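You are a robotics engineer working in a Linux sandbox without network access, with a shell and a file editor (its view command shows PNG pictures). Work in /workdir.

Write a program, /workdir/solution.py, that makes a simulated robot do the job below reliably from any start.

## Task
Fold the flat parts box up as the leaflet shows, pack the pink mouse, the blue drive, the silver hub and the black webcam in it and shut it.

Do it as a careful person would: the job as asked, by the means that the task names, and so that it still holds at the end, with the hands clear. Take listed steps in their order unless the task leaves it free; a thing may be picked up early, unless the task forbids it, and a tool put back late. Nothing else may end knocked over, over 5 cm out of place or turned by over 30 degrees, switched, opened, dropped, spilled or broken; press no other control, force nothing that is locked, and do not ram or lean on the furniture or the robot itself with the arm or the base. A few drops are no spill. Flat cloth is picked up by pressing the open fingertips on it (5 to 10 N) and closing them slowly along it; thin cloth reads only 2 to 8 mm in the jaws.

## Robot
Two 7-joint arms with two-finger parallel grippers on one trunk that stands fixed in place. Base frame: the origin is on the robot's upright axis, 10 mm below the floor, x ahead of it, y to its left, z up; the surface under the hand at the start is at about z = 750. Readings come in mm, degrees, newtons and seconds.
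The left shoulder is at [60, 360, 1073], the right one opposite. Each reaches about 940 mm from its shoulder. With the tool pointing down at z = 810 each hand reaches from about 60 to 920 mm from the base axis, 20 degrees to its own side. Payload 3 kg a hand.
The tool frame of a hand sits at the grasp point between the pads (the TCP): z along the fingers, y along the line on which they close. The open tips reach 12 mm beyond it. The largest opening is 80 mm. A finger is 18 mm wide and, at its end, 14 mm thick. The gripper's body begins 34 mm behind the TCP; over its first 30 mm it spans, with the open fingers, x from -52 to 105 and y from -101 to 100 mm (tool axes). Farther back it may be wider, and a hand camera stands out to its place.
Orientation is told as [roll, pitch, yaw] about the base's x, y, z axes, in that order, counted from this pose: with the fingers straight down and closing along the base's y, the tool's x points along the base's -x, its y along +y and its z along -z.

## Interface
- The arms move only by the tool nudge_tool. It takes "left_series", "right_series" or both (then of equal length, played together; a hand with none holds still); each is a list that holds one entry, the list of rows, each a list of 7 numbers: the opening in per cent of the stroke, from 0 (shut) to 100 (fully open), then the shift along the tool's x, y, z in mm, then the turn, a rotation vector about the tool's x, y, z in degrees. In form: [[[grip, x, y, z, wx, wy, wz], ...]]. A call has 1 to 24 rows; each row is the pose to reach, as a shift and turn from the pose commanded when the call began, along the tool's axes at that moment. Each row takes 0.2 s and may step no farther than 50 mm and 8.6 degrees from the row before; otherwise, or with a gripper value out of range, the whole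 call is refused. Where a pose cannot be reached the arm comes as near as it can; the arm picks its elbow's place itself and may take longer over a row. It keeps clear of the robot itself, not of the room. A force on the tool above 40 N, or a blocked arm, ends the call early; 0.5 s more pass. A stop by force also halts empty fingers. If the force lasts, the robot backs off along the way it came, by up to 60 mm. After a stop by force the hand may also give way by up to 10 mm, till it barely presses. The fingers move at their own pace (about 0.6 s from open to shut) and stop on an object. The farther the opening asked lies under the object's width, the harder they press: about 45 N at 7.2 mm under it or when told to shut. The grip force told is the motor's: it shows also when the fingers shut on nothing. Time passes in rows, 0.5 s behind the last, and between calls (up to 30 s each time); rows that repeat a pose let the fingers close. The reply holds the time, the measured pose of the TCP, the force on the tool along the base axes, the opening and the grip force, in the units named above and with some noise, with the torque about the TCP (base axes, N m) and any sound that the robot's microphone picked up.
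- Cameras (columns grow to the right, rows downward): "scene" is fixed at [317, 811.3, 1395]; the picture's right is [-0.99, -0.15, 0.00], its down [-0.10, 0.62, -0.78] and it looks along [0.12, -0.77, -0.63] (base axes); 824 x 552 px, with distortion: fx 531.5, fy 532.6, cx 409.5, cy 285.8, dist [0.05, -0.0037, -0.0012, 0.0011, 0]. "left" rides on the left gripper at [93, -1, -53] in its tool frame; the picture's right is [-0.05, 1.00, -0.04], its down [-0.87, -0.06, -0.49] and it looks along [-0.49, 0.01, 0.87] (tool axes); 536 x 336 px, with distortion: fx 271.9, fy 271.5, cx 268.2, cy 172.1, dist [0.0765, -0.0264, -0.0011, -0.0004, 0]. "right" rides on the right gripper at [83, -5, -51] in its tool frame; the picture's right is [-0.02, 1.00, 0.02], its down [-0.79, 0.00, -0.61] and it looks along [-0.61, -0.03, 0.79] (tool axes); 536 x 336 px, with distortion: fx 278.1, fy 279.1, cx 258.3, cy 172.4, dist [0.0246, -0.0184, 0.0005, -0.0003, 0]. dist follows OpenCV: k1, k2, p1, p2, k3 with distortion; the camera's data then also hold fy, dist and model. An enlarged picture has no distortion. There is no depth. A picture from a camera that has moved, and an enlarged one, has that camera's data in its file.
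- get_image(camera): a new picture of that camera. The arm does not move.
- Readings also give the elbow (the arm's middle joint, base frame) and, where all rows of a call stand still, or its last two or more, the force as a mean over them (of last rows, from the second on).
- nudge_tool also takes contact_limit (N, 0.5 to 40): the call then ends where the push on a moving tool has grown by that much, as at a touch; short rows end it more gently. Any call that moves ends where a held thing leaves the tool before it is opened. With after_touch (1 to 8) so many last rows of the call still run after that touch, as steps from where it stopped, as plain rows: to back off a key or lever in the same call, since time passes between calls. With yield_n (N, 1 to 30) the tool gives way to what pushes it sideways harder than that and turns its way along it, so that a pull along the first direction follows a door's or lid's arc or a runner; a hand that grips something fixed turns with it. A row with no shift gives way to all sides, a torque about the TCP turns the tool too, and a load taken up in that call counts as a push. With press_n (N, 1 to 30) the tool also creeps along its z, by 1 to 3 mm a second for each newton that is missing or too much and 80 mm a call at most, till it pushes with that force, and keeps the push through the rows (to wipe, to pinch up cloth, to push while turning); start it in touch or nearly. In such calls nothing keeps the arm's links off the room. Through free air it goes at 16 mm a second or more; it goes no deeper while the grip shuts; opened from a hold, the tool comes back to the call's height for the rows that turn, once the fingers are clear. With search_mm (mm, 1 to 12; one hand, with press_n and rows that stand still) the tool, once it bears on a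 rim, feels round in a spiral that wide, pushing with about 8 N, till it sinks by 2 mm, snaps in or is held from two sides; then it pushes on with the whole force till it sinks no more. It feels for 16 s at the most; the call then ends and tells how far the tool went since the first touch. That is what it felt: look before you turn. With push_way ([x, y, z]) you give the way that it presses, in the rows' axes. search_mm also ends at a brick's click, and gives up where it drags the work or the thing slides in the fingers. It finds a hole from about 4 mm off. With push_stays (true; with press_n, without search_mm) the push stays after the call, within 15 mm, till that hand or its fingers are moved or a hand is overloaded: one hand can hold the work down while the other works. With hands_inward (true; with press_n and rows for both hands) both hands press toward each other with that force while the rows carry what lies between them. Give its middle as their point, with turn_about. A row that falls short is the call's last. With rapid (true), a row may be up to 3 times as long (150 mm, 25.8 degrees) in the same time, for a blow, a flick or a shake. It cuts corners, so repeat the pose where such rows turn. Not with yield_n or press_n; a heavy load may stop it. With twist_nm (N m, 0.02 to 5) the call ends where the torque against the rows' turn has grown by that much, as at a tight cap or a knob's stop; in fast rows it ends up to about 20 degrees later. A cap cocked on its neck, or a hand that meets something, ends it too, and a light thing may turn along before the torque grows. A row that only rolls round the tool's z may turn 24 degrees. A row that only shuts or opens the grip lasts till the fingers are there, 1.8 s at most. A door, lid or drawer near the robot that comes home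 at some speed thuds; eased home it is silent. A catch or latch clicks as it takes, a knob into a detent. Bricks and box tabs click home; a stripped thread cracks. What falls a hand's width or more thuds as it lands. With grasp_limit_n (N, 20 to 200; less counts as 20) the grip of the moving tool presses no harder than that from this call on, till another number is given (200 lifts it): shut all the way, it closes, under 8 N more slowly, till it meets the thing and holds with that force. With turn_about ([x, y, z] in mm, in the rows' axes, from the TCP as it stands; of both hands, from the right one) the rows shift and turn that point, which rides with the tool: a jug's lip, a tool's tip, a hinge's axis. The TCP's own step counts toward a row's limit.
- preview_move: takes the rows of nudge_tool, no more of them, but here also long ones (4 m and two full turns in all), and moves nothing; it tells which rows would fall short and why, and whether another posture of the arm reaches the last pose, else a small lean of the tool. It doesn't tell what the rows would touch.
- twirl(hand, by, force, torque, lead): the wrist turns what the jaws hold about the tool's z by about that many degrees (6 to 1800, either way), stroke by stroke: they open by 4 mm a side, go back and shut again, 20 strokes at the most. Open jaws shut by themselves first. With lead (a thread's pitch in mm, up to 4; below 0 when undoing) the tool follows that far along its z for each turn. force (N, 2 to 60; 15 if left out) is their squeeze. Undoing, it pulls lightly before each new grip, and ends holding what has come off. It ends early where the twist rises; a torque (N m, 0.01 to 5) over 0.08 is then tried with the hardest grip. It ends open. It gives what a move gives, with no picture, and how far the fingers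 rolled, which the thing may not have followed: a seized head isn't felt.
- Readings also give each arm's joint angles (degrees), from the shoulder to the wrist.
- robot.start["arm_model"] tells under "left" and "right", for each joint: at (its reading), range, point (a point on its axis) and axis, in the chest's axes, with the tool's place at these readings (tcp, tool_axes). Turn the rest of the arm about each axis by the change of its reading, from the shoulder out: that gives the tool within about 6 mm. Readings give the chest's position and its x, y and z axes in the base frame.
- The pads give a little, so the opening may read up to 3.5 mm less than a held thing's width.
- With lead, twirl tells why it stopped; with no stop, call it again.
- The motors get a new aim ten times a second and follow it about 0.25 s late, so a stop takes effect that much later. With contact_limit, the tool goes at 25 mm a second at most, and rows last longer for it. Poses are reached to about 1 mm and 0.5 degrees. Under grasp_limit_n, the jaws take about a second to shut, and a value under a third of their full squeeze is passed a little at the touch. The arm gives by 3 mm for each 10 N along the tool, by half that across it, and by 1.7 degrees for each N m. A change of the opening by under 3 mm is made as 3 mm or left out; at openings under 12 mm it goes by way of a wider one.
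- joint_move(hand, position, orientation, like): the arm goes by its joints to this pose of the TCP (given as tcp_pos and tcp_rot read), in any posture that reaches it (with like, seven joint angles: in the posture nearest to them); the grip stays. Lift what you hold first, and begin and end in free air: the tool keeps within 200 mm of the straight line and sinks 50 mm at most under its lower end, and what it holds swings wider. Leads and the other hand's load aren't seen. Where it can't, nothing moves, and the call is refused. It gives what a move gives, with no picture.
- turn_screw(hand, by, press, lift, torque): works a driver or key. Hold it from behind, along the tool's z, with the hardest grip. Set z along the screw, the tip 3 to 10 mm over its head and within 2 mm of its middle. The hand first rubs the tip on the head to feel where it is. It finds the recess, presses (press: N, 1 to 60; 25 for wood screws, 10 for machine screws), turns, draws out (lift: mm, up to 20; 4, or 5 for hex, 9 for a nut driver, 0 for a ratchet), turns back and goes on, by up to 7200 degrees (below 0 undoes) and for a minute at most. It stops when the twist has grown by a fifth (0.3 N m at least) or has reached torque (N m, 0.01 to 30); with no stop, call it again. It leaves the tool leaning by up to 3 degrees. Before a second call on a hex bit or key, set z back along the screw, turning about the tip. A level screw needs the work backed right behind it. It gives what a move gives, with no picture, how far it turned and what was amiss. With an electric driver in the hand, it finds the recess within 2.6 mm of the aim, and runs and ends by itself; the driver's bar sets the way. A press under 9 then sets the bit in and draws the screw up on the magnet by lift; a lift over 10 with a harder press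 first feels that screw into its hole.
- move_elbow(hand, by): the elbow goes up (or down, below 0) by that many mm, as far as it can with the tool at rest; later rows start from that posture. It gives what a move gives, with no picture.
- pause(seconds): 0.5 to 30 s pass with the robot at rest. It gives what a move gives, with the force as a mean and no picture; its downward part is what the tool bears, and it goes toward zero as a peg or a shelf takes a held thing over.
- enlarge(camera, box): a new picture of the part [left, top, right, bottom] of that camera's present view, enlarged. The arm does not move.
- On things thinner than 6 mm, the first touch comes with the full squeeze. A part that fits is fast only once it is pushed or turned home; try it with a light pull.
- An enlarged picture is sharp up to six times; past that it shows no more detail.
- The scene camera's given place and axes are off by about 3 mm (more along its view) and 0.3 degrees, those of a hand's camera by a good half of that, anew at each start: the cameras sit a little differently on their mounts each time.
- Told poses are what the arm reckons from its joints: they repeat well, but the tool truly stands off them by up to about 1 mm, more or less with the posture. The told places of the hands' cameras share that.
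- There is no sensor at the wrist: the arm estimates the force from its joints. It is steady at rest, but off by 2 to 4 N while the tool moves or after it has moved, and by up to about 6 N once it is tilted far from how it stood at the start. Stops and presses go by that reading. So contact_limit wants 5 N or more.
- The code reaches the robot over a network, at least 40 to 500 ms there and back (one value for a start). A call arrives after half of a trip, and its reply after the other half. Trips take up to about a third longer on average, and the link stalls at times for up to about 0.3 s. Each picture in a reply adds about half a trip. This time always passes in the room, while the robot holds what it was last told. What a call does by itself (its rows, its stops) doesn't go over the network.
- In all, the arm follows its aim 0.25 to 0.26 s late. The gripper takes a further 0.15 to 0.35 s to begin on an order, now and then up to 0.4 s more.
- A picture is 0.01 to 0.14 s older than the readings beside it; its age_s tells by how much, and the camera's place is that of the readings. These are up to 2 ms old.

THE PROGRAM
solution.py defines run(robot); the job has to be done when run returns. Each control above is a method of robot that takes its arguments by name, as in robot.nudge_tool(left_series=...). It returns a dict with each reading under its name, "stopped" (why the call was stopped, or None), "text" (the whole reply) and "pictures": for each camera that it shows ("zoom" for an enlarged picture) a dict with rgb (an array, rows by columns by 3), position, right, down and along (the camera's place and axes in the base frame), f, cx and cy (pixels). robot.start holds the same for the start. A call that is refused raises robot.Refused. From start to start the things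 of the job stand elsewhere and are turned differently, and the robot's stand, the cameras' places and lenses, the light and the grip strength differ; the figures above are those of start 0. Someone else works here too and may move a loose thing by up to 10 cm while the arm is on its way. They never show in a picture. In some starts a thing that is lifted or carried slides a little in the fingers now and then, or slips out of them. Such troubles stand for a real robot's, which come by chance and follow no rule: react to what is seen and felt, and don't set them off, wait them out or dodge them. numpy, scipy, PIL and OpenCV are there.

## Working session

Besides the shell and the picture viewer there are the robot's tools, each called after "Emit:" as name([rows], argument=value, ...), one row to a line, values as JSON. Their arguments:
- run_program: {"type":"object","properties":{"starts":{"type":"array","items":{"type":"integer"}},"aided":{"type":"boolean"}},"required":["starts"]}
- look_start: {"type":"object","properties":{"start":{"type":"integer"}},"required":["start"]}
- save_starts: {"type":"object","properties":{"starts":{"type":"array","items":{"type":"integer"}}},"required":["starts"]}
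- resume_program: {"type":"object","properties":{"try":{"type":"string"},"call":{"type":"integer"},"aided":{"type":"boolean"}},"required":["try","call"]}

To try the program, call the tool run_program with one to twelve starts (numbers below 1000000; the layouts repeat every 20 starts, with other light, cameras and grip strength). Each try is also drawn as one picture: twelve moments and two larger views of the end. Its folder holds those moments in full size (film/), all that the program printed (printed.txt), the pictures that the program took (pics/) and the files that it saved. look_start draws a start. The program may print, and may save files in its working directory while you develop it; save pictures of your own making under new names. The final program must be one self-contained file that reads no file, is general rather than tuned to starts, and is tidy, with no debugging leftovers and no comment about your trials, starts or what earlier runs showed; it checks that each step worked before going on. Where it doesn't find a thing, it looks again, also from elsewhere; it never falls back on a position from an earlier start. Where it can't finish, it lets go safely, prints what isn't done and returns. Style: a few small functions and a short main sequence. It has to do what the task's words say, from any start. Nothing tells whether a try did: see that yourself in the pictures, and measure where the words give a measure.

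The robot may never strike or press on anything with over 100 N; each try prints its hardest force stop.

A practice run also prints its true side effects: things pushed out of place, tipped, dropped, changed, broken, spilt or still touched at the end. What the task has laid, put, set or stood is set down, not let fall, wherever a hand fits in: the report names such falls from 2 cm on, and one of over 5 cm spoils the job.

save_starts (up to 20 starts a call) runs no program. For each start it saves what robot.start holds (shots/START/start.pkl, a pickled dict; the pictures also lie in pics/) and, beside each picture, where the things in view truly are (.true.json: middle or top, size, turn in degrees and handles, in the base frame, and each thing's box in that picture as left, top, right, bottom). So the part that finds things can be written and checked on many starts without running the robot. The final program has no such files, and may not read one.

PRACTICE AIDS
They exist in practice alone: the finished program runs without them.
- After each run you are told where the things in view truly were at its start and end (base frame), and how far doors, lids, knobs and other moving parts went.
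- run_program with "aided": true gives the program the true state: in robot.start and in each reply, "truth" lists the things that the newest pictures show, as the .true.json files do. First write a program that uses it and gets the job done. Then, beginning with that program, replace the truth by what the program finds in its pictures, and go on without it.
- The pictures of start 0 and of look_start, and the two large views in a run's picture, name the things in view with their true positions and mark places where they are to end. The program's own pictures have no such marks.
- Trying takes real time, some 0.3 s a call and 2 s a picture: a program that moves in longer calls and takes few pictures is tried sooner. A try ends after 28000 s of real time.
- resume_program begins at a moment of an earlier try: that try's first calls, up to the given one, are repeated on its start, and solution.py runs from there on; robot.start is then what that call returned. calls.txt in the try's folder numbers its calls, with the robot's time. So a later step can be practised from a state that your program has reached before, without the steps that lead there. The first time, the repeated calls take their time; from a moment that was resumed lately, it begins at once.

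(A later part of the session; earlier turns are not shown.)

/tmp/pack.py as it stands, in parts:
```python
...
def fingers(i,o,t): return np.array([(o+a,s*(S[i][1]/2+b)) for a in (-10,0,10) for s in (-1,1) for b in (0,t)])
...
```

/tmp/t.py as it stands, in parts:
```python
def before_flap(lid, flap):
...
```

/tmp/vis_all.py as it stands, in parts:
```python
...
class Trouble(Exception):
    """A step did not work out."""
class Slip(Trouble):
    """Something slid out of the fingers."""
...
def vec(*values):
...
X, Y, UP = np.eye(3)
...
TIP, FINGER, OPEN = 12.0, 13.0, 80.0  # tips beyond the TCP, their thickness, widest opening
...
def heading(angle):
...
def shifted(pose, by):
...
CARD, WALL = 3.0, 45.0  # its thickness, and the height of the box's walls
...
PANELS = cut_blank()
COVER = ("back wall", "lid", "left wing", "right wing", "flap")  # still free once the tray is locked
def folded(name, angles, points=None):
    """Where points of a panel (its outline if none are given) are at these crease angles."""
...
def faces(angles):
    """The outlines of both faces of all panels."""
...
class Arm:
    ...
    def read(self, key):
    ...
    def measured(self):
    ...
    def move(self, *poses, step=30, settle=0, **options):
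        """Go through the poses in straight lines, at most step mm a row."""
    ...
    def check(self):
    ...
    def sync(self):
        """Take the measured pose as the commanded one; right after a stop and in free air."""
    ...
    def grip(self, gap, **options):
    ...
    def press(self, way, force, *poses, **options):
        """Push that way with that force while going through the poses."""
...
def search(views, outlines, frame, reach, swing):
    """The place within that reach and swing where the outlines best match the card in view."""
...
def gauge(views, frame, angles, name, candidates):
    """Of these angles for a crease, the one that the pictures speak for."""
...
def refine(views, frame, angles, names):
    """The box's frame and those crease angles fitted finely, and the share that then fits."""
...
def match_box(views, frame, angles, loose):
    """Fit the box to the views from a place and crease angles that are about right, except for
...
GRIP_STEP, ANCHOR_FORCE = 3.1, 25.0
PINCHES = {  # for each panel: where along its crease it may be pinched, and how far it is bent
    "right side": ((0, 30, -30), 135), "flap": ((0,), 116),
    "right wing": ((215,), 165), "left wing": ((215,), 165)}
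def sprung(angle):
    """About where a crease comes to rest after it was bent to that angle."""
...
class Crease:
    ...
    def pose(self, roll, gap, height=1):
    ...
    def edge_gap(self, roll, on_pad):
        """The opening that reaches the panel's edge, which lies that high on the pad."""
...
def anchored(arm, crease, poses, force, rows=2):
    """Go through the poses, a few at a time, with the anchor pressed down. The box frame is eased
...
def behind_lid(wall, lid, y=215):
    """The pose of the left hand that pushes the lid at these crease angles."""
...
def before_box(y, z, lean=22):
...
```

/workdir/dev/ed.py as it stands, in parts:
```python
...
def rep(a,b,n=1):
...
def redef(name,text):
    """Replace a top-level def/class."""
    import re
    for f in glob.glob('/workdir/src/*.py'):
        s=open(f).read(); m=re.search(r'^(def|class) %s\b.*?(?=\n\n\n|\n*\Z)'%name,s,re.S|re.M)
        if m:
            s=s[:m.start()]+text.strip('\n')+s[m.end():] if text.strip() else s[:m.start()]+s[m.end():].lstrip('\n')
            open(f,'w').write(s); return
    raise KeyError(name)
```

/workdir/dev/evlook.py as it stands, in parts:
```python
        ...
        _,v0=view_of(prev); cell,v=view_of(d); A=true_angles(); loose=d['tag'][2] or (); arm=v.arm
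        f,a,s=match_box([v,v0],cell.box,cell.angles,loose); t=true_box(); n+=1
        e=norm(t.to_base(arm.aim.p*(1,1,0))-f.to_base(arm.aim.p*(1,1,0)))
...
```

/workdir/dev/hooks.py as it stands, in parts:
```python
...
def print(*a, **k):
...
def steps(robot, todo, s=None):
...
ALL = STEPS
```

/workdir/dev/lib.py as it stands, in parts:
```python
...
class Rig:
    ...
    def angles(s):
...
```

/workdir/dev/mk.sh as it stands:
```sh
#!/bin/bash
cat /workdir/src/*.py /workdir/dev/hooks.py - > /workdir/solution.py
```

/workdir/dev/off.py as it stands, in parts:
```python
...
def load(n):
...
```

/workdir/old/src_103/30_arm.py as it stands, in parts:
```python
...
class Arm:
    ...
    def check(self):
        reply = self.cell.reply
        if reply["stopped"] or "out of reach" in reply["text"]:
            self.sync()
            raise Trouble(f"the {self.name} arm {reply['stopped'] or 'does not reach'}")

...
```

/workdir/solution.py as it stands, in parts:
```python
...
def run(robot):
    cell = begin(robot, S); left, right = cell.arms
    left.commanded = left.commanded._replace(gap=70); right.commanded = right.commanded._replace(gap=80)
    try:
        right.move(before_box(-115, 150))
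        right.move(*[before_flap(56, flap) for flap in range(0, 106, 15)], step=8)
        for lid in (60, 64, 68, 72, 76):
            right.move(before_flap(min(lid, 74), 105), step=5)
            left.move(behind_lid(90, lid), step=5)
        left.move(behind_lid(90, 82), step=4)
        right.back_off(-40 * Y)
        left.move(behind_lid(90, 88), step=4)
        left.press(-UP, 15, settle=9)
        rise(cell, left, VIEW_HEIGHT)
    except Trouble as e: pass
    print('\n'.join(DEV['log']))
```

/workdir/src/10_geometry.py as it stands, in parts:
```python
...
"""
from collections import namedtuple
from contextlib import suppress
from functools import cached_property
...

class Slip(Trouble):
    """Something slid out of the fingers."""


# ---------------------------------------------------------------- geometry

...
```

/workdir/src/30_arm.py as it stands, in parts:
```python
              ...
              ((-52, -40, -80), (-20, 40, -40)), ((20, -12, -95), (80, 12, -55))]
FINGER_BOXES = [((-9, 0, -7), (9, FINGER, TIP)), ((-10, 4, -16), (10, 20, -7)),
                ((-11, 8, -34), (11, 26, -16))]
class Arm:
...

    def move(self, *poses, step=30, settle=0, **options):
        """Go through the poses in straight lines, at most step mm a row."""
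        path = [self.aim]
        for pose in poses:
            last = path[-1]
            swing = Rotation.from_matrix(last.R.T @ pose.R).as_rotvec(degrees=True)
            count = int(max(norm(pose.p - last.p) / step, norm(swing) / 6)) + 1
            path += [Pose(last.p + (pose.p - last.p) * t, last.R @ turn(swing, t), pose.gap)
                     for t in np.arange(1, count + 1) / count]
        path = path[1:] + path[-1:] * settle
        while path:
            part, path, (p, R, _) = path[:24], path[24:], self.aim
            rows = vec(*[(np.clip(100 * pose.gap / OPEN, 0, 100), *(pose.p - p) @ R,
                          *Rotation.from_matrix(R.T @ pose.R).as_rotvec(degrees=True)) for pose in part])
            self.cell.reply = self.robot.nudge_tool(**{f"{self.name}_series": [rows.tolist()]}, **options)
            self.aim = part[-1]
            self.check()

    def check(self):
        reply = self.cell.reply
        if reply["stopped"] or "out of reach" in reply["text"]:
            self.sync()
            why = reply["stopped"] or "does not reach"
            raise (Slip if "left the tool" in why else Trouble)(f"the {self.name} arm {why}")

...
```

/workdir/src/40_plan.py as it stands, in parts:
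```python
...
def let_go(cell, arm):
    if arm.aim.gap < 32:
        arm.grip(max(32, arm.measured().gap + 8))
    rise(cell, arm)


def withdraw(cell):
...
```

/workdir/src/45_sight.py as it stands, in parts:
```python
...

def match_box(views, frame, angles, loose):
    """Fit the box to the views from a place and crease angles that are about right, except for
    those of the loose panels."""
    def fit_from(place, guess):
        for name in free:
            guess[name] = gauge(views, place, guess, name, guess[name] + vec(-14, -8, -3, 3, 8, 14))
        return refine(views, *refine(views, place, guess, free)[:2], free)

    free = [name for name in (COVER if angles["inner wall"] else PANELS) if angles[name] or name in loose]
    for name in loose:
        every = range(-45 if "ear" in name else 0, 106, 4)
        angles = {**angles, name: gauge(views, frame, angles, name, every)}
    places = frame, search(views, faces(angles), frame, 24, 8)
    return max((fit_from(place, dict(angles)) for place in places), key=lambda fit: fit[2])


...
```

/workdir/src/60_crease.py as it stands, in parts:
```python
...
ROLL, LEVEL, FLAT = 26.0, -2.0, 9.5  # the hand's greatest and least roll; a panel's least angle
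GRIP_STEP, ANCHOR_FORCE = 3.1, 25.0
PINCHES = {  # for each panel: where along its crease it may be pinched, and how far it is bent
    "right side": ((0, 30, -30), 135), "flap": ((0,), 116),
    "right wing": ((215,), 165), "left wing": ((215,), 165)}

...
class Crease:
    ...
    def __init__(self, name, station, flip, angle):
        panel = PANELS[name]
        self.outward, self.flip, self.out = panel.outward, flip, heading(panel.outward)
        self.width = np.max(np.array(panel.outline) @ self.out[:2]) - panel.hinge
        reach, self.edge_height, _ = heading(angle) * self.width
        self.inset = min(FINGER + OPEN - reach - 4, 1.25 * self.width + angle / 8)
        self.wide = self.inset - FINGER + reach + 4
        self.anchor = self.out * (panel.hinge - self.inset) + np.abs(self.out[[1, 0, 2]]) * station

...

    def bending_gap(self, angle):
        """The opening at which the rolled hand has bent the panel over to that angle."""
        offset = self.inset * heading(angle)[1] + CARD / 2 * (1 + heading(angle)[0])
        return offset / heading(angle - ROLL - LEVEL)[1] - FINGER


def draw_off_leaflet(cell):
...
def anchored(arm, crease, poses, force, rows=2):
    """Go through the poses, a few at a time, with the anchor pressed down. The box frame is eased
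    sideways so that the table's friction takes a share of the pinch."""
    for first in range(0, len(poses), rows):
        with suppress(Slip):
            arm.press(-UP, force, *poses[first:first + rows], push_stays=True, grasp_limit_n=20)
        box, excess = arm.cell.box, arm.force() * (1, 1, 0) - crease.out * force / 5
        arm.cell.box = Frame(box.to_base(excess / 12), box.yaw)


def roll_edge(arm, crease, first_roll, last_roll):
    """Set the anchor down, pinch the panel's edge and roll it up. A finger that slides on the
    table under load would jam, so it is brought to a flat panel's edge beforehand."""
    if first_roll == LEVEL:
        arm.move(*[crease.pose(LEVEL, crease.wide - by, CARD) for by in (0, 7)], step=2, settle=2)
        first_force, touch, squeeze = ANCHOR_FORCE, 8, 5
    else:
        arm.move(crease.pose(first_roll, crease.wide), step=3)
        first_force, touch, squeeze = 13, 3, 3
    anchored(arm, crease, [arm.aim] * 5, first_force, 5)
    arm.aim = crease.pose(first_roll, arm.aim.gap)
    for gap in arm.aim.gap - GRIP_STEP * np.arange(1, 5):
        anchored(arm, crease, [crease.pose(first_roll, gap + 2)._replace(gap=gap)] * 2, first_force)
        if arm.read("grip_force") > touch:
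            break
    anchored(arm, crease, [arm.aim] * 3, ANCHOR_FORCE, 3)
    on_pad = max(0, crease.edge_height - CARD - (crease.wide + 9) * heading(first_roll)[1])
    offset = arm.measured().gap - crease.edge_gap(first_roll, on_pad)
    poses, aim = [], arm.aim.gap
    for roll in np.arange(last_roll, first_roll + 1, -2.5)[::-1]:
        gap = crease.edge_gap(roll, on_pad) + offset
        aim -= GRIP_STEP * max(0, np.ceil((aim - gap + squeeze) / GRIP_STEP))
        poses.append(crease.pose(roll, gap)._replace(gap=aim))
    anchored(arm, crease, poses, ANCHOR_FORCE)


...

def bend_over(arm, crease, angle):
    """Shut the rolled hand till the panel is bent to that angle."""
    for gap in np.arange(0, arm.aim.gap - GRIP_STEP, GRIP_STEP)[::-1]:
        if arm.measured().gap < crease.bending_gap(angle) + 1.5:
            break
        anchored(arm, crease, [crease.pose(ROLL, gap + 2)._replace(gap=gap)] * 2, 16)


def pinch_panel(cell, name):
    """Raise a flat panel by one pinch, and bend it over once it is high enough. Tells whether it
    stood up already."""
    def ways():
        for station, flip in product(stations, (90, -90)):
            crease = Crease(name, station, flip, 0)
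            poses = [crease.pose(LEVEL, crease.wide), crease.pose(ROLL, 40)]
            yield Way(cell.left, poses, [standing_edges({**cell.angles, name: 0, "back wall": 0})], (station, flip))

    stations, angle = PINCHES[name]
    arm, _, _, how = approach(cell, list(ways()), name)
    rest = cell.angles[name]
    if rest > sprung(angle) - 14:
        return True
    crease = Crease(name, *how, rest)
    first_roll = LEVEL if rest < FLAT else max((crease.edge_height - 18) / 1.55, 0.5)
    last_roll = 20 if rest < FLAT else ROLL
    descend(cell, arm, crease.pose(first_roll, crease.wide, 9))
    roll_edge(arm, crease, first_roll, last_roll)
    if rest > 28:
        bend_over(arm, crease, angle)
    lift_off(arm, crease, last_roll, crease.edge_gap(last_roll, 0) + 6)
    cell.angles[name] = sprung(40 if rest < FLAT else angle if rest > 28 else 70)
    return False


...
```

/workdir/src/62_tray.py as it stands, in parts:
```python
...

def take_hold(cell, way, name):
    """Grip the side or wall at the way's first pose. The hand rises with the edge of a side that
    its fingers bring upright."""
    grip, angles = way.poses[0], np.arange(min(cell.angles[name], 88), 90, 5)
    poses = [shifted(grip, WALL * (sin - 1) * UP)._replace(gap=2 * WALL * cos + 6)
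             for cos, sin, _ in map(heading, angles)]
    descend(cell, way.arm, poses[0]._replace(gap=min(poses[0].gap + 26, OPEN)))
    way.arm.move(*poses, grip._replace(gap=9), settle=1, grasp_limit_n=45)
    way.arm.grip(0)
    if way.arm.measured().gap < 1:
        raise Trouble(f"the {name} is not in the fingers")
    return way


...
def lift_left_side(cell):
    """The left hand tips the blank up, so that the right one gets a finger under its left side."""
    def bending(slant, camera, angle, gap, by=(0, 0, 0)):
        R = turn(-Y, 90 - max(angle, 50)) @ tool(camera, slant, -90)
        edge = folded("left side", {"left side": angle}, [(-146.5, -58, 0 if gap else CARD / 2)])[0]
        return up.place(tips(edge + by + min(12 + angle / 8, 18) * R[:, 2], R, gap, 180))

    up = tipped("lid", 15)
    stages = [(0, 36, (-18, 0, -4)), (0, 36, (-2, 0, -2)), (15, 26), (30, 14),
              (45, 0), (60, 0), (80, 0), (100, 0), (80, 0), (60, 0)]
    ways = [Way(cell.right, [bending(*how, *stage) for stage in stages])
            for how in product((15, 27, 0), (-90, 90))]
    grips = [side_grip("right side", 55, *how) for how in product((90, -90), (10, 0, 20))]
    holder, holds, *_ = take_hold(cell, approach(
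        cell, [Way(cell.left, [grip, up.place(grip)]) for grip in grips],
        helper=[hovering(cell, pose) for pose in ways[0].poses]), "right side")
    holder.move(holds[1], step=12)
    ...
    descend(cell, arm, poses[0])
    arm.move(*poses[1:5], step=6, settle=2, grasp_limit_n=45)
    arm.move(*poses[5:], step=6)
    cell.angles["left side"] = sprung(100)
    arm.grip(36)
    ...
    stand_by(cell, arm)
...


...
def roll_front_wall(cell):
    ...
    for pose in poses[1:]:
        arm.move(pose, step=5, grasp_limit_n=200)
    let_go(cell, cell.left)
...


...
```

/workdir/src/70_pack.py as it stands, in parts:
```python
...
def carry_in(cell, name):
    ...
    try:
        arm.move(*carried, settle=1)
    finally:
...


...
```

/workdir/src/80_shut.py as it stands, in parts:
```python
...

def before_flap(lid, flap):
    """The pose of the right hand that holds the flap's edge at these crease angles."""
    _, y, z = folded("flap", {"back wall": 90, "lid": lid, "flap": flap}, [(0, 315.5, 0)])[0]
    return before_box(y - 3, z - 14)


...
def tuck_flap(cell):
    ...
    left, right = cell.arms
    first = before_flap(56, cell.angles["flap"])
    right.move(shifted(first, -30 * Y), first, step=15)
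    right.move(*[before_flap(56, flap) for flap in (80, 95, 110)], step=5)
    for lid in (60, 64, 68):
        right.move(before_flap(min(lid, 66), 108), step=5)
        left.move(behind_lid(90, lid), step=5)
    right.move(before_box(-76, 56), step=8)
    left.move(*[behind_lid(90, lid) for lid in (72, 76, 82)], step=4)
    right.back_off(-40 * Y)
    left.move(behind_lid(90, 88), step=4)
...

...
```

```bash
cd /workdir && grep -h -B1 'sound' runs/1[01]*/log.txt | grep -v '^--' | cut -c1-110 | paste - - | awk '{$1=""; print $2, $(NF-5), $(NF-4), $(NF-3), $(NF-2), $(NF-1), $NF}' | sort | uniq -c | sort -rn | head; for s in 41 43 45 51 54; do grep 'tuck_flap' runs/110_start$s/log.txt | tail -2 | cut -c1-110; tail -1 runs/110_start$s/summary.txt; done; python3 - <<'E'
import json,glob
t=json.load(open(glob.glob('/workdir/shots/3/pics/*scene.true.json')[0]))
t=t if isinstance(t,list) else t.get('things',t)
for x in t:
    if any(k in x['name'] for k in ('box lid','inside')) and 'flap' not in x['name']: print(x)
E
```

```text
#860 tuck_flap l 0,-9,53 ln20 F0,-1,1 g70.0:0N box+2,-4,-0.7 f=92 l=88
#861 tuck_flap l 1,-10,47 ln20 F-5,-1,17 g69.9:0N box+2,-4,-0.7 f=88 l=92
@830 shut bw=87 f=88 lbe=89 l=91 e1,1 
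#906 tuck_flap l 0,-9,53 ln20 F1,0,1 g69.7:0N box+1,-6,+0.3 f=92 l=88
#907 tuck_flap l 0,-9,47 ln20 F-5,-0,15 g69.7:0N box+1,-6,+0.3 f=88 l=92
@876 shut bw=87 f=87 lbe=89 l=92 e2,1 
#841 tuck_flap l -0,-9,54 ln20 F-2,4,3 g69.9:0N box+1,-4,+0.5 f=92 l=87
#842 tuck_flap l -0,-9,47 ln20 F-4,1,17 g69.9:0N box+2,-3,+0.5 f=87 l=93
@811 shut bw=87 f=84 lbe=89 l=95 e1,2 
#823 tuck_flap l -0,-9,53 ln20 F2,1,0 g69.9:0N box+1,-4,+0.4 f=92 l=88
#824 tuck_flap l -0,-9,47 ln20 F-2,3,15 g69.9:0N box+1,-4,+0.4 f=88 l=92
@793 shut bw=87 f=86 lbe=89 l=93 e1,2 
#865 tuck_flap l 0,-9,54 ln20 F-0,-0,2 g70.1:0N bw=88 l=90
#866 tuck_flap l -0,-9,47 ln20 F-5,-0,13 g70.1:0N f=84 l=95
@834 shut bw=87 f=84 lbe=89 l=95 e1,1 
{'name': 'flat parts box inside', 'top': [505.0, 80.0, 741.0], 'size': [176.0, 126.0], 'yaw': 26.0}
{'name': 'flat parts box lid', 'centre': [419.0, 262.0, 740.0], 'moves': 'turns', 'axis': [0.9, 0.43, 0.0], 'pivot': [452.0, 193.0, 740.0], 'now': -0.0, 'shut_open': [90.0, 0.0], 'box': [335, 337, 469, 436]}
```

```bash
cd /workdir && cat dev/ed.py | head -30; python3 - <<'E'
import sys; sys.path.insert(0,'dev')
from ed import *
rep('''class Slip(Trouble):
    """Something slid out of the fingers."""


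''','')
rep('from collections import namedtuple\n','import re\nfrom collections import namedtuple\n')
rep('''    def move(self, *poses, step=30, settle=0, **options):
        """Go through the poses in straight lines, at most step mm a row."""''','''    def move(self, *poses, step=30, settle=0, loaded=False, **options):
        """Go through the poses in straight lines, at most step mm a row. Card that gives way in
        the fingers stops the robot as a lost load does; with no load, the move then goes on."""''')
rep('''            self.aim = part[-1]
            self.check()
''','''            self.aim = part[-1]
            gave_way = re.search(r"row (\\d+).*left the tool", self.cell.reply["stopped"] or "")
            if gave_way and not loaded:
                self.sync()
                path = part[int(gave_way[1]) - 1:] + path
            else:
                self.check()
''')
rep('''            why = reply["stopped"] or "does not reach"
            raise (Slip if "left the tool" in why else Trouble)(f"the {self.name} arm {why}")''','''            raise Trouble(f"the {self.name} arm {reply['stopped'] or 'does not reach'}")''')
rep('''        with suppress(Slip):
            arm.press(-UP, force,''','''        arm.press(-UP, force,''')
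rep('arm.move(*carried, settle=1)','arm.move(*carried, settle=1, loaded=True)')
rep('''    way.arm.move(*poses, grip._replace(gap=9), settle=1, grasp_limit_n=45)
    way.arm.grip(0)
    if way.arm.measured().gap < 1:
        raise Trouble(f"the {name} is not in the fingers")
    return way''','''    way.arm.move(*poses, grip._replace(gap=9), settle=1)
    grip_card(way.arm, name)
    return way''')
rep('''def take_hold(''','''def grip_card(arm, name):
    arm.grip(0, grasp_limit_n=FULL_GRIP)
    if arm.measured().gap < 1:
        raise Trouble(f"the {name} is not in the fingers")


def take_hold(''')
rep('''    arm.move(*poses[1:5], step=6, settle=2, grasp_limit_n=45)
''','''    arm.move(*poses[1:5], step=6, grasp_limit_n=FULL_GRIP)
    grip_card(arm, "left side")
''')
rep('arm.move(pose, step=5, grasp_limit_n=200)','arm.move(pose, step=5, grasp_limit_n=FULL_GRIP)')
rep('''FINGER_BOXES = [''','''FULL_GRIP = 200
FINGER_BOXES = [''')
rep('''        arm.grip(max(32, arm.measured().gap + 8))
    rise''','''        arm.grip(max(32, arm.measured().gap + 8))
    while arm.read("grip_force") > 2 and arm.aim.gap < OPEN:
        arm.grip(min(arm.aim.gap + 12, OPEN))
    rise''')
redef('match_box','''def match_box(views, frame, angles, loose):
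    """Fit the box to the views from a place and crease angles that are about right, except for
    those of the loose panels."""
    def fit_from(place):
        guess = dict(angles)
        for name in loose:
            guess[name] = gauge(views, place, guess, name, range(-45 if "ear" in name else 0, 106, 4))
        for name in free:
            guess[name] = gauge(views, place, guess, name, guess[name] + vec(-14, -8, -3, 3, 8, 14))
        return refine(views, *refine(views, place, guess, free)[:2], free)

    free = [name for name in (COVER if angles["inner wall"] else PANELS) if angles[name] or name in loose]
    return max(map(fit_from, (frame, search(views, faces(angles), frame, 40, 8))), key=lambda fit: fit[2])
''')
redef('before_flap','''def before_flap(lid, flap):
    """The pose of the right hand whose fingertips hold the flap at these crease angles."""
    _, y, z = folded("flap", {"back wall": 90, "lid": lid, "flap": flap}, [(0, 306, 0)])[0]
    return before_box(y - 8.3, z - 3.4)
''')
rep('''    first = before_flap(56, cell.angles["flap"])
    right.move(shifted(first, -30 * Y), first, step=15)
    right.move(*[before_flap(56, flap) for flap in (80, 95, 110)], step=5)
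    for lid in (60, 64, 68):
        right.move(before_flap(min(lid, 66), 108), step=5)
        left.move(behind_lid(90, lid), step=5)
    right.move(before_box(-76, 56), step=8)
    left.move(*[behind_lid(90, lid) for lid in (72, 76, 82)], step=4)
    right.back_off''','''    right.move(before_box(-115, 150))
    right.move(*[before_flap(56, flap) for flap in range(0, 106, 15)], step=8)
    for lid in (60, 64, 68, 72, 76, 82):
        right.move(before_flap(min(lid, 74), 110), step=5)
        left.move(behind_lid(90, lid), step=5)
    right.back_off''')
rep('''    offset = arm.measured().gap - crease.edge_gap(first_roll, on_pad)
    poses, aim = [], arm.aim.gap
    for roll in np.arange(last_roll, first_roll + 1, -2.5)[::-1]:
        gap = crease.edge_gap(roll, on_pad) + offset
        aim -= GRIP_STEP * max(0, np.ceil((aim - gap + squeeze) / GRIP_STEP))
        poses.append(crease.pose(roll, gap)._replace(gap=aim))
    anchored(arm, crease, poses, ANCHOR_FORCE)
''','''    rolls = [first_roll, *np.arange(last_roll, first_roll + 1, -2.5)[::-1]]
    for start, *onward in (rolls[:3], rolls[2:]):  # the anchor may slip as it takes the whole load
        poses, aim, offset = [], arm.aim.gap, arm.measured().gap - crease.edge_gap(start, on_pad)
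        for roll in onward:
            gap = crease.edge_gap(roll, on_pad) + offset
            aim -= GRIP_STEP * max(0, np.ceil((aim - gap + squeeze) / GRIP_STEP))
            poses.append(crease.pose(roll, gap)._replace(gap=aim))
        anchored(arm, crease, poses, ANCHOR_FORCE)
''')
rep('''PINCHES = {  # for each panel: where along its crease it may be pinched, and how far it is bent
    "right side": ((0, 30, -30), 135), "flap": ((0,), 116),
    "right wing": ((215,), 165), "left wing": ((215,), 165)}''','''PINCHES = {  # where along its crease a panel may be pinched, how far it is bent and is to stay bent
    "right side": ((0, 30, -30), 135, 60), "flap": ((0,), 116, 50),
    "right wing": ((215,), 165, 82), "left wing": ((215,), 165, 82)}''')
rep('stations, angle = PINCHES[name]','stations, angle, least = PINCHES[name]')
rep('if rest > sprung(angle) - 14:','if rest > least:')
E
dev/rs 110 48 555 'ALL[17:]'; export OMP_NUM_THREADS=1; (python3 dev/evlook.py '110_*' > /tmp/evl.txt 2>&1 &)
```

```text
import glob,sys
def rep(a,b,n=1):
    hits=[f for f in glob.glob('/workdir/src/*.py')+['/workdir/dev/hooks.py','/workdir/dev/fake.py'] if a in open(f).read()]
    assert len(hits)==1 and (n is None or open(hits[0]).read().count(a)==n),(hits,a)
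    s=open(hits[0]).read(); open(hits[0],'w').write(s.replace(a,b))
def redef(name,text):
    """Replace a top-level def/class."""
    import re
    for f in glob.glob('/workdir/src/*.py'):
        s=open(f).read(); m=re.search(r'^(def|class) %s\b.*?(?=\n\n\n|\n*\Z)'%name,s,re.S|re.M)
        if m:
            s=s[:m.start()]+text.strip('\n')+s[m.end():] if text.strip() else s[:m.start()]+s[m.end():].lstrip('\n')
            open(f,'w').write(s); return
    raise KeyError(name)
```

Emit:
resume_program(try="110_start48", call=555, aided=true)

```text
start 48: the program ran to its end; ended at 1629 s after 448 calls; force stops 2, the hardest at 41 N; side effects: none; picture: runs/114_start48/film.png
truly, at the start (base frame, mm): flat parts box middle [523.0, 68.0, 740.0], turned -2.0 degrees; pink mouse middle [435.0, -171.0, 755.0], turned -10.0 degrees; flat parts box inside top [523.0, 70.0, 741.0], turned -2.0 degrees; blue drive middle [351.0, -318.0, 747.0], turned -82.0 degrees; silver hub middle [607.0, -319.0, 747.0], turned 142.0 degrees; black webcam middle [309.0, -136.0, 752.0], turned -48.0 degrees; box leaflet middle [819.0, 76.0, 871.0], turned -94.0 degrees; flat parts box right back ear middle [650.0, 167.0, 740.0], turned to 0.0 degrees (shut 90.0, open 0.0); flat parts box right side middle [647.0, 64.0, 740.0], turned to 0.0 degrees (shut 90.0, open 0.0); flat parts box back wall middle [527.0, 172.0, 740.0], turned to -0.0 degrees (shut 90.0, open 0.0); flat parts box right lid wing middle [644.0, 270.0, 740.0], turned to 0.0 degrees (shut 90.0, open 0.0); flat parts box right front ear middle [643.0, -43.0, 740.0], turned to -0.0 degrees (shut 90.0, open 0.0); flat parts box lid middle [530.0, 271.0, 740.0], turned to 0.0 degrees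 (shut 90.0, open 0.0); flat parts box front wall middle [519.0, -36.0, 740.0], turned to -0.0 degrees (shut 90.0, open 0.0); flat parts box wall top middle [518.0, -62.0, 740.0], turned to -0.0 degrees (shut 90.0, open 0.0); flat parts box inner wall middle [517.0, -87.0, 740.0], turned to 0.0 degrees (shut 90.0, open 0.0)
truly, at the end (base frame, mm): flat parts box inside top [482.0, 143.0, 741.0], turned -3.0 degrees; flat parts box left back ear middle [410.0, 224.0, 762.0], turned to 89.4 degrees (shut 90.0, open 0.0); flat parts box back wall middle [486.0, 224.0, 763.0], turned to 87.3 degrees (shut 90.0, open 0.0); flat parts box lid middle [482.0, 148.0, 782.0], turned to 94.6 degrees (shut 90.0, open 0.0)
truly, parts that move: flat parts box right back ear turns from 90 (shut) to 0 (open) degrees: 0 at the start, -78.8 to 162.5 on the way, 89.4 at the end; flat parts box right side turns from 90 (shut) to 0 (open) degrees: 0 at the start, 0 to 162.9 on the way, 90.1 at the end; flat parts box back wall turns from 90 (shut) to 0 (open) degrees: -0 at the start, -1.5 to 90.6 on the way, 87.3 at the end; flat parts box right lid wing turns from 90 (shut) to 0 (open) degrees: 0 at the start, 0 to 145.8 on the way, 87.7 at the end; flat parts box right front ear turns from 90 (shut) to 0 (open) degrees: -0 at the start, -78.7 to 137.8 on the way, 89.6 at the end; flat parts box lid turns from 90 (shut) to 0 (open) degrees: 0 at the start, -2.5 to 94.8 on the way, 94.6 at the end; flat parts box front wall turns from 90 (shut) to 0 (open) degrees: -0 at the start, -0.3 to 90.6 on the way, 89.3 at the end; flat parts box wall top turns from 90 (shut) to 0 (open) degrees: -0 at the start, -0 to 98.3 on the way, 89.4 at the end
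@559 crease_panel rw bw=11 rw=85 e4:1,3:7,2:14,2:38,1:38,0rw+10:85 #644 roll_edge 41 N  R 
@880 pack bd ebd(2,1,2),2,pm(1,1,87),bd>63(4,-1,1),bd(2,-0,1),2lw+12,pm(1,1,-90),bd(5,1,-3) R(blue drive is not in the fingers) 
@959 shut bw=87 f=85 lbe=89 l=95 e1,0 
@1003 end
```

```bash
cd /workdir && cat runs/114_start48/summary.txt | head -3 | cut -c1-200; python3 dev/pass2.py '114_*' 'rw|lw|f' all | cut -c1-250; cat /tmp/evl.txt
```

```text
@559 crease_panel rw bw=11 rw=85 e4:1,3:7,2:14,2:38,1:38,0rw+10:85 #644 roll_edge 41 N  R 
@686 crease_panel lw lw=94 e2:0,1:16,1:40,2:94 
@766 crease_panel f f=76 e2:1,2:14,1:41,2f+7:76 
114_48 rw 569 2 64:6 62:8 62:8 62:16(7) 62:15(15) 49:0(7) 50:0 50:0
114_48 rw 592 6 65:7 63:8(9) 63:10 58:0 56:17(17) 55:14(25) 43:0(14) 44:0
114_48 rw 615 14 70:2 67:3 67:8 67:8 66:13(24) 64:9(34) 60:8(46) 56:7(59) 49:4(76)
114_48 rw 639 41 66:4 66:4 62:10(52) 53:1(45)
114_48 rw 654 41 66:1 64:7 65:8 60:12(51) 50:0(57) 43:0(73) 36:0(90) 35:0(93) | 35:0 30:0(101) 26:0(107) 26:0 21:0(116) 19:2(122) 16:2(131) 13:2(141) 11:5(145) 11:14 10:15 10:15
114_48 lw 695 0 65:8 65:8 64:16(6) 64:15(13) 62:16(24) 60:11(34) 57:12(39)
114_48 lw 716 16 69:0 69:8 69:7 67:11(27) 64:11(38) 61:8(50) 53:0(69) 49:0(82)
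114_48 lw 739 40 64:0(42) 61:0(46) 61:0 55:0(53) 55:0 47:0(74) 37:0(101) 31:1(122) 24:0(140) 24:0(138) | 21:0(143) 18:0(149) 14:0(155) 11:0(160) 8:0(163)
114_48 f 775 0 65:7 64:14 64:13 59:6(7) 58:15(13) 56:23(24) 52:22(33) 52:14(38)
114_48 f 798 12 70:1 69:7 70:7 68:11(24) 65:12(35) 62:6(46) 59:4(58) 50:0(80)
114_48 f 822 40 66:0 63:0(46) 60:0(50) 57:0(54) 57:0 50:1(72) 41:0(96) 35:2(113) 27:0(135) 24:0(142)
110/41 305 _ear lbe e0.3 s0.97 ls90+31 | 110/41 310 _ear rbe e0.6 s0.96 ls90+46 | 110/41 333 _ear rbe e0.7 s0.95 ls90+45 | 110/43 171 _side ls e4.6 s0.95 | 110/43 230 _side rs e2.0 s0.98 rbe-38+18 | 110/43 257 _ear lfe e0.4 s0.92 lfe88+7 | 110/43 310 _ear lbe e1.0 s0.96 ls90+10 | 110/44 345 _side rs e1.7 s0.96 rbe-38+12 | 110/44 372 _ear lfe e1.1 s0.91 lfe89+8 | 110/44 398 _ear rfe e0.7 s0.93 lfe89+10 rs90+9 | 110/44 403 _ear lbe e0.8 s0.95 lfe89+9 | 110/44 425 _ear lbe e1.9 s0.98 ls90-11 lfe89+10 | 110/44 430 _ear rbe e2.1 s0.97 lfe89+11 | 110/44 453 _ear rbe e1.6 s1.00 lfe89+11 rbe89+5 | 110/44 481 e_front_ e0.3 s0.87 lfe88+11 | 110/44 518 _front_w e0.4 s0.89 fw52+52 | 110/44 547 _front_w e3.5 s0.93 fw52+54 rbe87+9 | 110/44 578 _front_w e1.7 s0.93 fw52+52 rbe87+10 | 110/45 128 _left_si e4.7 s0.98 | 110/45 219 _ear lfe e3.6 s0.97 | 110/45 268 _ear rfe e1.3 s0.92 rs90+18 | 110/45 295 _ear lbe e1.0 s0.98 ls90-11 | 110/45 323 _ear rbe e3.3 s1.00 rbe89+11 | 110/45 465 panel rw e3.3 s0.99 | 110/45 487 panel rw e3.3 s1.00 | 110/45 544 panel rw e3.3 s0.98 | 110/45 629 _panel f e3.5 s1.00 | 110/47 301 _ear lfe e1.1 s0.92 lfe88+5 | 110/47 327 _ear rfe e1.9 s0.95 rs90+17 | 110/47 386 e_front_ e4.6 s0.88 | 110/47 410 e_front_ e1.3 s0.89 lfe87+9 | 110/47 524 panel rw e3.5 s0.99 | 110/47 921 shut e1.1 s1.00 l40-8 f-4+69 | 110/47 939 shut e1.0 s1.00 l40-18 f-3+69 | 110/48 129 panel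 rs e3.3 s0.99 | 110/48 249 _left_si e3.4 s0.98 | 110/48 278 _side ls e2.4 s0.95 lbe-23-12 | 110/48 283 _side rs e1.8 s0.78 | 110/48 337 _ear lfe e2.1 s0.92 lfe89+5 | 110/48 341 _ear rfe e3.9 s0.98 | 110/48 507 ce_box l e3.6 s0.96 | 110/48 560 panel rw e3.8 s0.98 | 110/48 628 panel rw e4.6 s0.99 | 110/48 651 panel rw e4.8 s0.99 | 110/48 811 panel rw e3.4 s0.99 | 110/50 156 _side ls e2.8 s0.97 ls45-6 | 110/50 323 _ear rbe e1.4 s0.98 rbe89+9 | 110/50 389 _front_w e510.9 s0.04 ls90+14 fw50-64 lfe89+20 | 110/50 412 _front_w e510.6 s0.04 ls90+14 fw50-64 lfe89+20 | 110/51 270 _ear rfe e1.7 s0.94 rs90+15 | 110/51 325 _ear rbe e1.1 s1.00 ls90+13 | 110/51 353 e_front_ e2.3 s0.86 lfe88+11 | 110/51 467 panel rw e2.8 s0.95 rw1-7 | 110/51 628 panel lw e3.4 s0.98 | 110/54 115 ce_box t e22.7 s0.63 rs61+41 | 110/54 154 _left_si e3.6 s0.99 | 110/54 198 _side ls e4.0 s0.98 | 110/54 225 _side ls e1.3 s0.95 lbe-30+10 | 110/54 284 _ear lfe e2.2 s0.92 lfe88+12 | 110/54 466 e_back_w e3.6 s0.81 | 110/56 113 ce_box t e26.9 s0.58 rs58+82 | 110/56 127 _left_si e1.6 s0.58 rs58+58 | 110/56 139 _left_si e2.3 s0.55 rs45+59 | 110/56 141 _left_si e2.2 s0.62 rs45+54 | 110/56 143 _left_si e2.4 s0.57 rs45+56 | 
 412 [  1.6   3.  510.9] 0.6199426153331127
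```

```bash
cd /workdir && dev/lg 114 48 569 578; dev/lg 114 48 596 602; dev/lg 114 48 641 645; dev/lg 114 48 657 676
```

```text
#569 roll_edge l 98,215,2 ln2 F2,-1,4 g65.0:0N box-3,-0,+0.5 TILT8 l=-0
#570 roll_edge l 98,215,2 ln2 F-9,-2,24 g65.0:0N box-3,-0,+0.5 TILT8
#571 roll_edge l 99,215,2 ln2 F-4,-2,23 g64.4:6N box-2,-0,+0.5 TILT8
#572 roll_edge l 101,215,1 ln2 F3,-2,23 g62.3:8N TILT8
#573 roll_edge l 101,215,1 ln2 F2,-2,25 g62.3:8N TILT8
#574 roll_edge l 101,215,4 ln2 F3,0,23 g61.8:16N TILT8 rw=7
#575 roll_edge l 101,216,6 ln6 F3,-1,25 g61.5:15N TILT8 rw=15
#576 roll_edge l 98,215,9 ln12 F2,-3,25 g49.3:0N box-2,-1,+1.5 TILT8 rw=7
#577 roll_edge l 98,215,12 ln17 F6,-0,25 g50.2:0N box-2,-1,+1.5 TILT8
#578 roll_edge l 97,216,13 ln20 F8,1,27 g49.9:0N box-2,-1,+1.5 TILT8
#596 roll_edge l 101,215,2 ln2 F2,-3,26 g62.9:10N box+2,+1,+0.4 TILT9
#597 roll_edge l 99,216,3 ln2 F1,1,24 g57.7:0N box-1,+1,+1.4 TILT9
#598 roll_edge l 99,215,7 ln7 F8,-2,21 g56.3:17N box-1,+1,+1.4 TILT9 rw=17
#599 roll_edge l 98,215,10 ln12 F7,1,24 g55.4:14N box-1,+1,+1.4 TILT9 rw=25
#600 roll_edge l 93,215,11 ln17 F3,-1,24 g42.9:0N box-4,-0,+2.4 TILT9 rw=14
#601 roll_edge l 94,215,13 ln20 F7,-0,25 g44.1:0N box-4,-0,+2.4 TILT9
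#602 lift_off l 94,215,16 ln20 F5,-0,15 g55.7:0N box-8,+0,+2.4 TILT9
#641 roll_edge l 94,215,5 ln3 F-5,-1,14 g66.4:4N box-0,+2,+0.0 TILT10
#642 roll_edge l 94,215,4 ln3 F-6,-1,24 g66.4:4N box+1,+2,+0.0 TILT10
#643 roll_edge l 93,215,8 ln8 F-3,0,22 g62.3:10N box+1,+2,+0.0 TILT10 rw=52
#644 roll_edge l 92,216,10 ln10 F-1,-0,3 g52.8:1N box-3,-1,+2.0 TILT10 rw=45
   !! stopped in row 2 (left hand): 41 N 
RETRY pinch panel: right wing failed: the left arm stopped in row 2 (left hand): the force on the tool passed its limit at 41 N (the reading
#645 rise l 90,216,109 ln11 F-0,0,0 g52.5:0N box-3,-2,+2.0 rw=38
#657 roll_edge l 94,215,5 ln3 F-1,-0,12 g64.4:7N box+1,+2,+0.2 TILT11
#658 roll_edge l 95,215,4 ln3 F-4,-0,24 g65.0:8N box+1,+2,+0.2 TILT11
#659 roll_edge l 94,215,8 ln8 F-1,-1,25 g60.0:12N box+2,+2,+0.2 TILT11 rw=51
#660 roll_edge l 91,215,9 ln13 F5,-1,20 g49.9:0N box-1,+0,+1.2 TILT10 rw=57
#661 roll_edge l 87,215,11 ln18 F3,-0,23 g43.2:0N box-1,+0,+1.2 TILT10 rw=73
#662 roll_edge l 83,215,13 ln23 F5,-1,25 g35.7:0N box-1,+0,+1.2 TILT10 rw=90
#663 roll_edge l 82,215,14 ln26 F6,0,27 g35.4:0N box-1,+0,+1.2 TILT10 rw=93
#664 bend_over l 81,215,15 ln26 F11,-1,17 g35.1:0N box-1,+0,+1.2 TILT10
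#665 bend_over l 78,215,14 ln26 F6,0,17 g30.2:0N box-3,+0,+1.2 TILT10 rw=101
#666 bend_over l 76,215,14 ln27 F6,-1,16 g26.4:0N box-3,+0,+1.2 TILT10 rw=107
#667 bend_over l 76,215,14 ln27 F7,1,16 g26.1:0N box-3,+1,+1.2 TILT10
#668 bend_over l 73,215,13 ln26 F6,1,14 g20.9:0N box-4,+0,+1.2 TILT10 rw=116
#669 bend_over l 72,215,12 ln26 F4,0,16 g18.6:2N box-4,+0,+1.2 TILT10 rw=122
#670 bend_over l 70,215,11 ln26 F7,1,15 g16.2:2N box-4,+0,+1.2 TILT10 rw=131
#671 bend_over l 69,215,11 ln26 F4,-1,16 g12.8:2N box-4,+0,+1.2 TILT10 rw=141
#672 bend_over l 68,215,11 ln27 F5,-1,17 g11.0:5N box-4,+0,+1.2 TILT10 rw=145
#673 bend_over l 67,215,11 ln27 F8,1,16 g10.7:14N box-5,+0,+1.2 TILT10
#674 bend_over l 67,215,10 ln27 F10,-0,16 g10.4:15N box-5,+0,+1.2 TILT10
#675 bend_over l 65,215,11 ln27 F10,-0,16 g10.4:15N box-7,+0,+1.2 TILT10
#676 lift_off l 70,215,13 ln26 F-2,-1,12 g24.1:0N box-8,+0,+1.2 TILT10 rw=110
```

```bash
cd /workdir && python3 - <<'E'
import sys; sys.path.insert(0,'dev')
from ed import *
rep('''
    def bending_gap(self, angle):
        """The opening at which the rolled hand has bent the panel over to that angle."""
        offset = self.inset * heading(angle)[1] + CARD / 2 * (1 + heading(angle)[0])
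        return offset / heading(angle - ROLL - LEVEL)[1] - FINGER
''','''
    def last_gap(self):
        """The opening at which the rolled hand has bent the panel far enough."""
        cos, sin, _ = heading(self.bend)
        return (self.inset * sin + CARD / 2 * (1 + cos)) / heading(self.bend - ROLL - LEVEL)[1] - FINGER
''')
rep('''        panel = PANELS[name]
        self.outward, self.flip''','''        panel, self.bend = PANELS[name], PINCHES[name].bend
        self.outward, self.flip''')
rep('''PINCHES = {  # where along its crease a panel may be pinched, how far it is bent and is to stay bent
    "right side": ((0, 30, -30), 135, 60), "flap": ((0,), 116, 50),
    "right wing": ((215,), 165, 82), "left wing": ((215,), 165, 82)}''','''# Where along its crease a panel may be pinched, how far it is bent, and how far it is to stay so.
Pinch = namedtuple("Pinch", "stations bend least")
PINCHES = {"right side": Pinch((0, 30, -30), 135, 60), "flap": Pinch((0,), 116, 50),
           "right wing": Pinch((215,), 165, 82), "left wing": Pinch((215,), 165, 82)}''')
rep('gap = crease.edge_gap(roll, on_pad) + offset\n','gap = max(crease.edge_gap(roll, on_pad) + offset, crease.last_gap() + squeeze + 1)\n')
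redef('bend_over','''def bend_over(arm, crease):
    """Shut the rolled hand till the panel is bent far enough."""
    for gap in np.arange(0, arm.aim.gap - GRIP_STEP, GRIP_STEP)[::-1]:
        if arm.measured().gap < crease.last_gap() + 1.5:
            break
        anchored(arm, crease, [crease.pose(ROLL, gap + 2)._replace(gap=gap)] * 2, 16)
''')
rep('product(stations, (90, -90))','product(PINCHES[name].stations, (90, -90))')
rep('''    stations, angle, least = PINCHES[name]
''','')
rep('if rest > least:','if rest > PINCHES[name].least:')
rep('bend_over(arm, crease, angle)','bend_over(arm, crease)')
rep('sprung(40 if rest < FLAT else angle if','sprung(40 if rest < FLAT else crease.bend if')
rep('''            guess[name] = gauge(views, place, guess, name, guess[name] + vec(-14, -8, -3, 3, 8, 14))''','''            nearby = guess[name] + vec(-14, -8, -3, 3, 8, 14)
            guess[name] = min(gauge(views, place, guess, name, nearby), 98)''')
rep('range(-45 if "ear" in name else 0, 106, 4)','range(-44 if "ear" in name else 0, 98, 4)')
E
sed -n '/^def roll_edge/,/^def lift_off/p' src/60_crease.py; dev/mk.sh <<'E'
def run(robot): steps(robot, ALL)
E
```

```text
def roll_edge(arm, crease, first_roll, last_roll):
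    """Set the anchor down, pinch the panel's edge and roll it up. A finger that slides on the
    table under load would jam, so it is brought to a flat panel's edge beforehand."""
    if first_roll == LEVEL:
        arm.move(*[crease.pose(LEVEL, crease.wide - by, CARD) for by in (0, 7)], step=2, settle=2)
        first_force, touch, squeeze = ANCHOR_FORCE, 8, 5
    else:
        arm.move(crease.pose(first_roll, crease.wide), step=3)
        first_force, touch, squeeze = 13, 3, 3
    anchored(arm, crease, [arm.aim] * 5, first_force, 5)
    arm.aim = crease.pose(first_roll, arm.aim.gap)
    for gap in arm.aim.gap - GRIP_STEP * np.arange(1, 5):
        anchored(arm, crease, [crease.pose(first_roll, gap + 2)._replace(gap=gap)] * 2, first_force)
        if arm.read("grip_force") > touch:
            break
    anchored(arm, crease, [arm.aim] * 3, ANCHOR_FORCE, 3)
    on_pad = max(0, crease.edge_height - CARD - (crease.wide + 9) * heading(first_roll)[1])
    rolls = [first_roll, *np.arange(last_roll, first_roll + 1, -2.5)[::-1]]
    for start, *onward in (rolls[:3], rolls[2:]):  # the anchor may slip as it takes the whole load
        poses, aim, offset = [], arm.aim.gap, arm.measured().gap - crease.edge_gap(start, on_pad)
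        for roll in onward:
            gap = max(crease.edge_gap(roll, on_pad) + offset, crease.last_gap() + squeeze + 1)
            aim -= GRIP_STEP * max(0, np.ceil((aim - gap + squeeze) / GRIP_STEP))
            poses.append(crease.pose(roll, gap)._replace(gap=aim))
        anchored(arm, crease, poses, ANCHOR_FORCE)


def lift_off(arm, crease, roll, gap):
```

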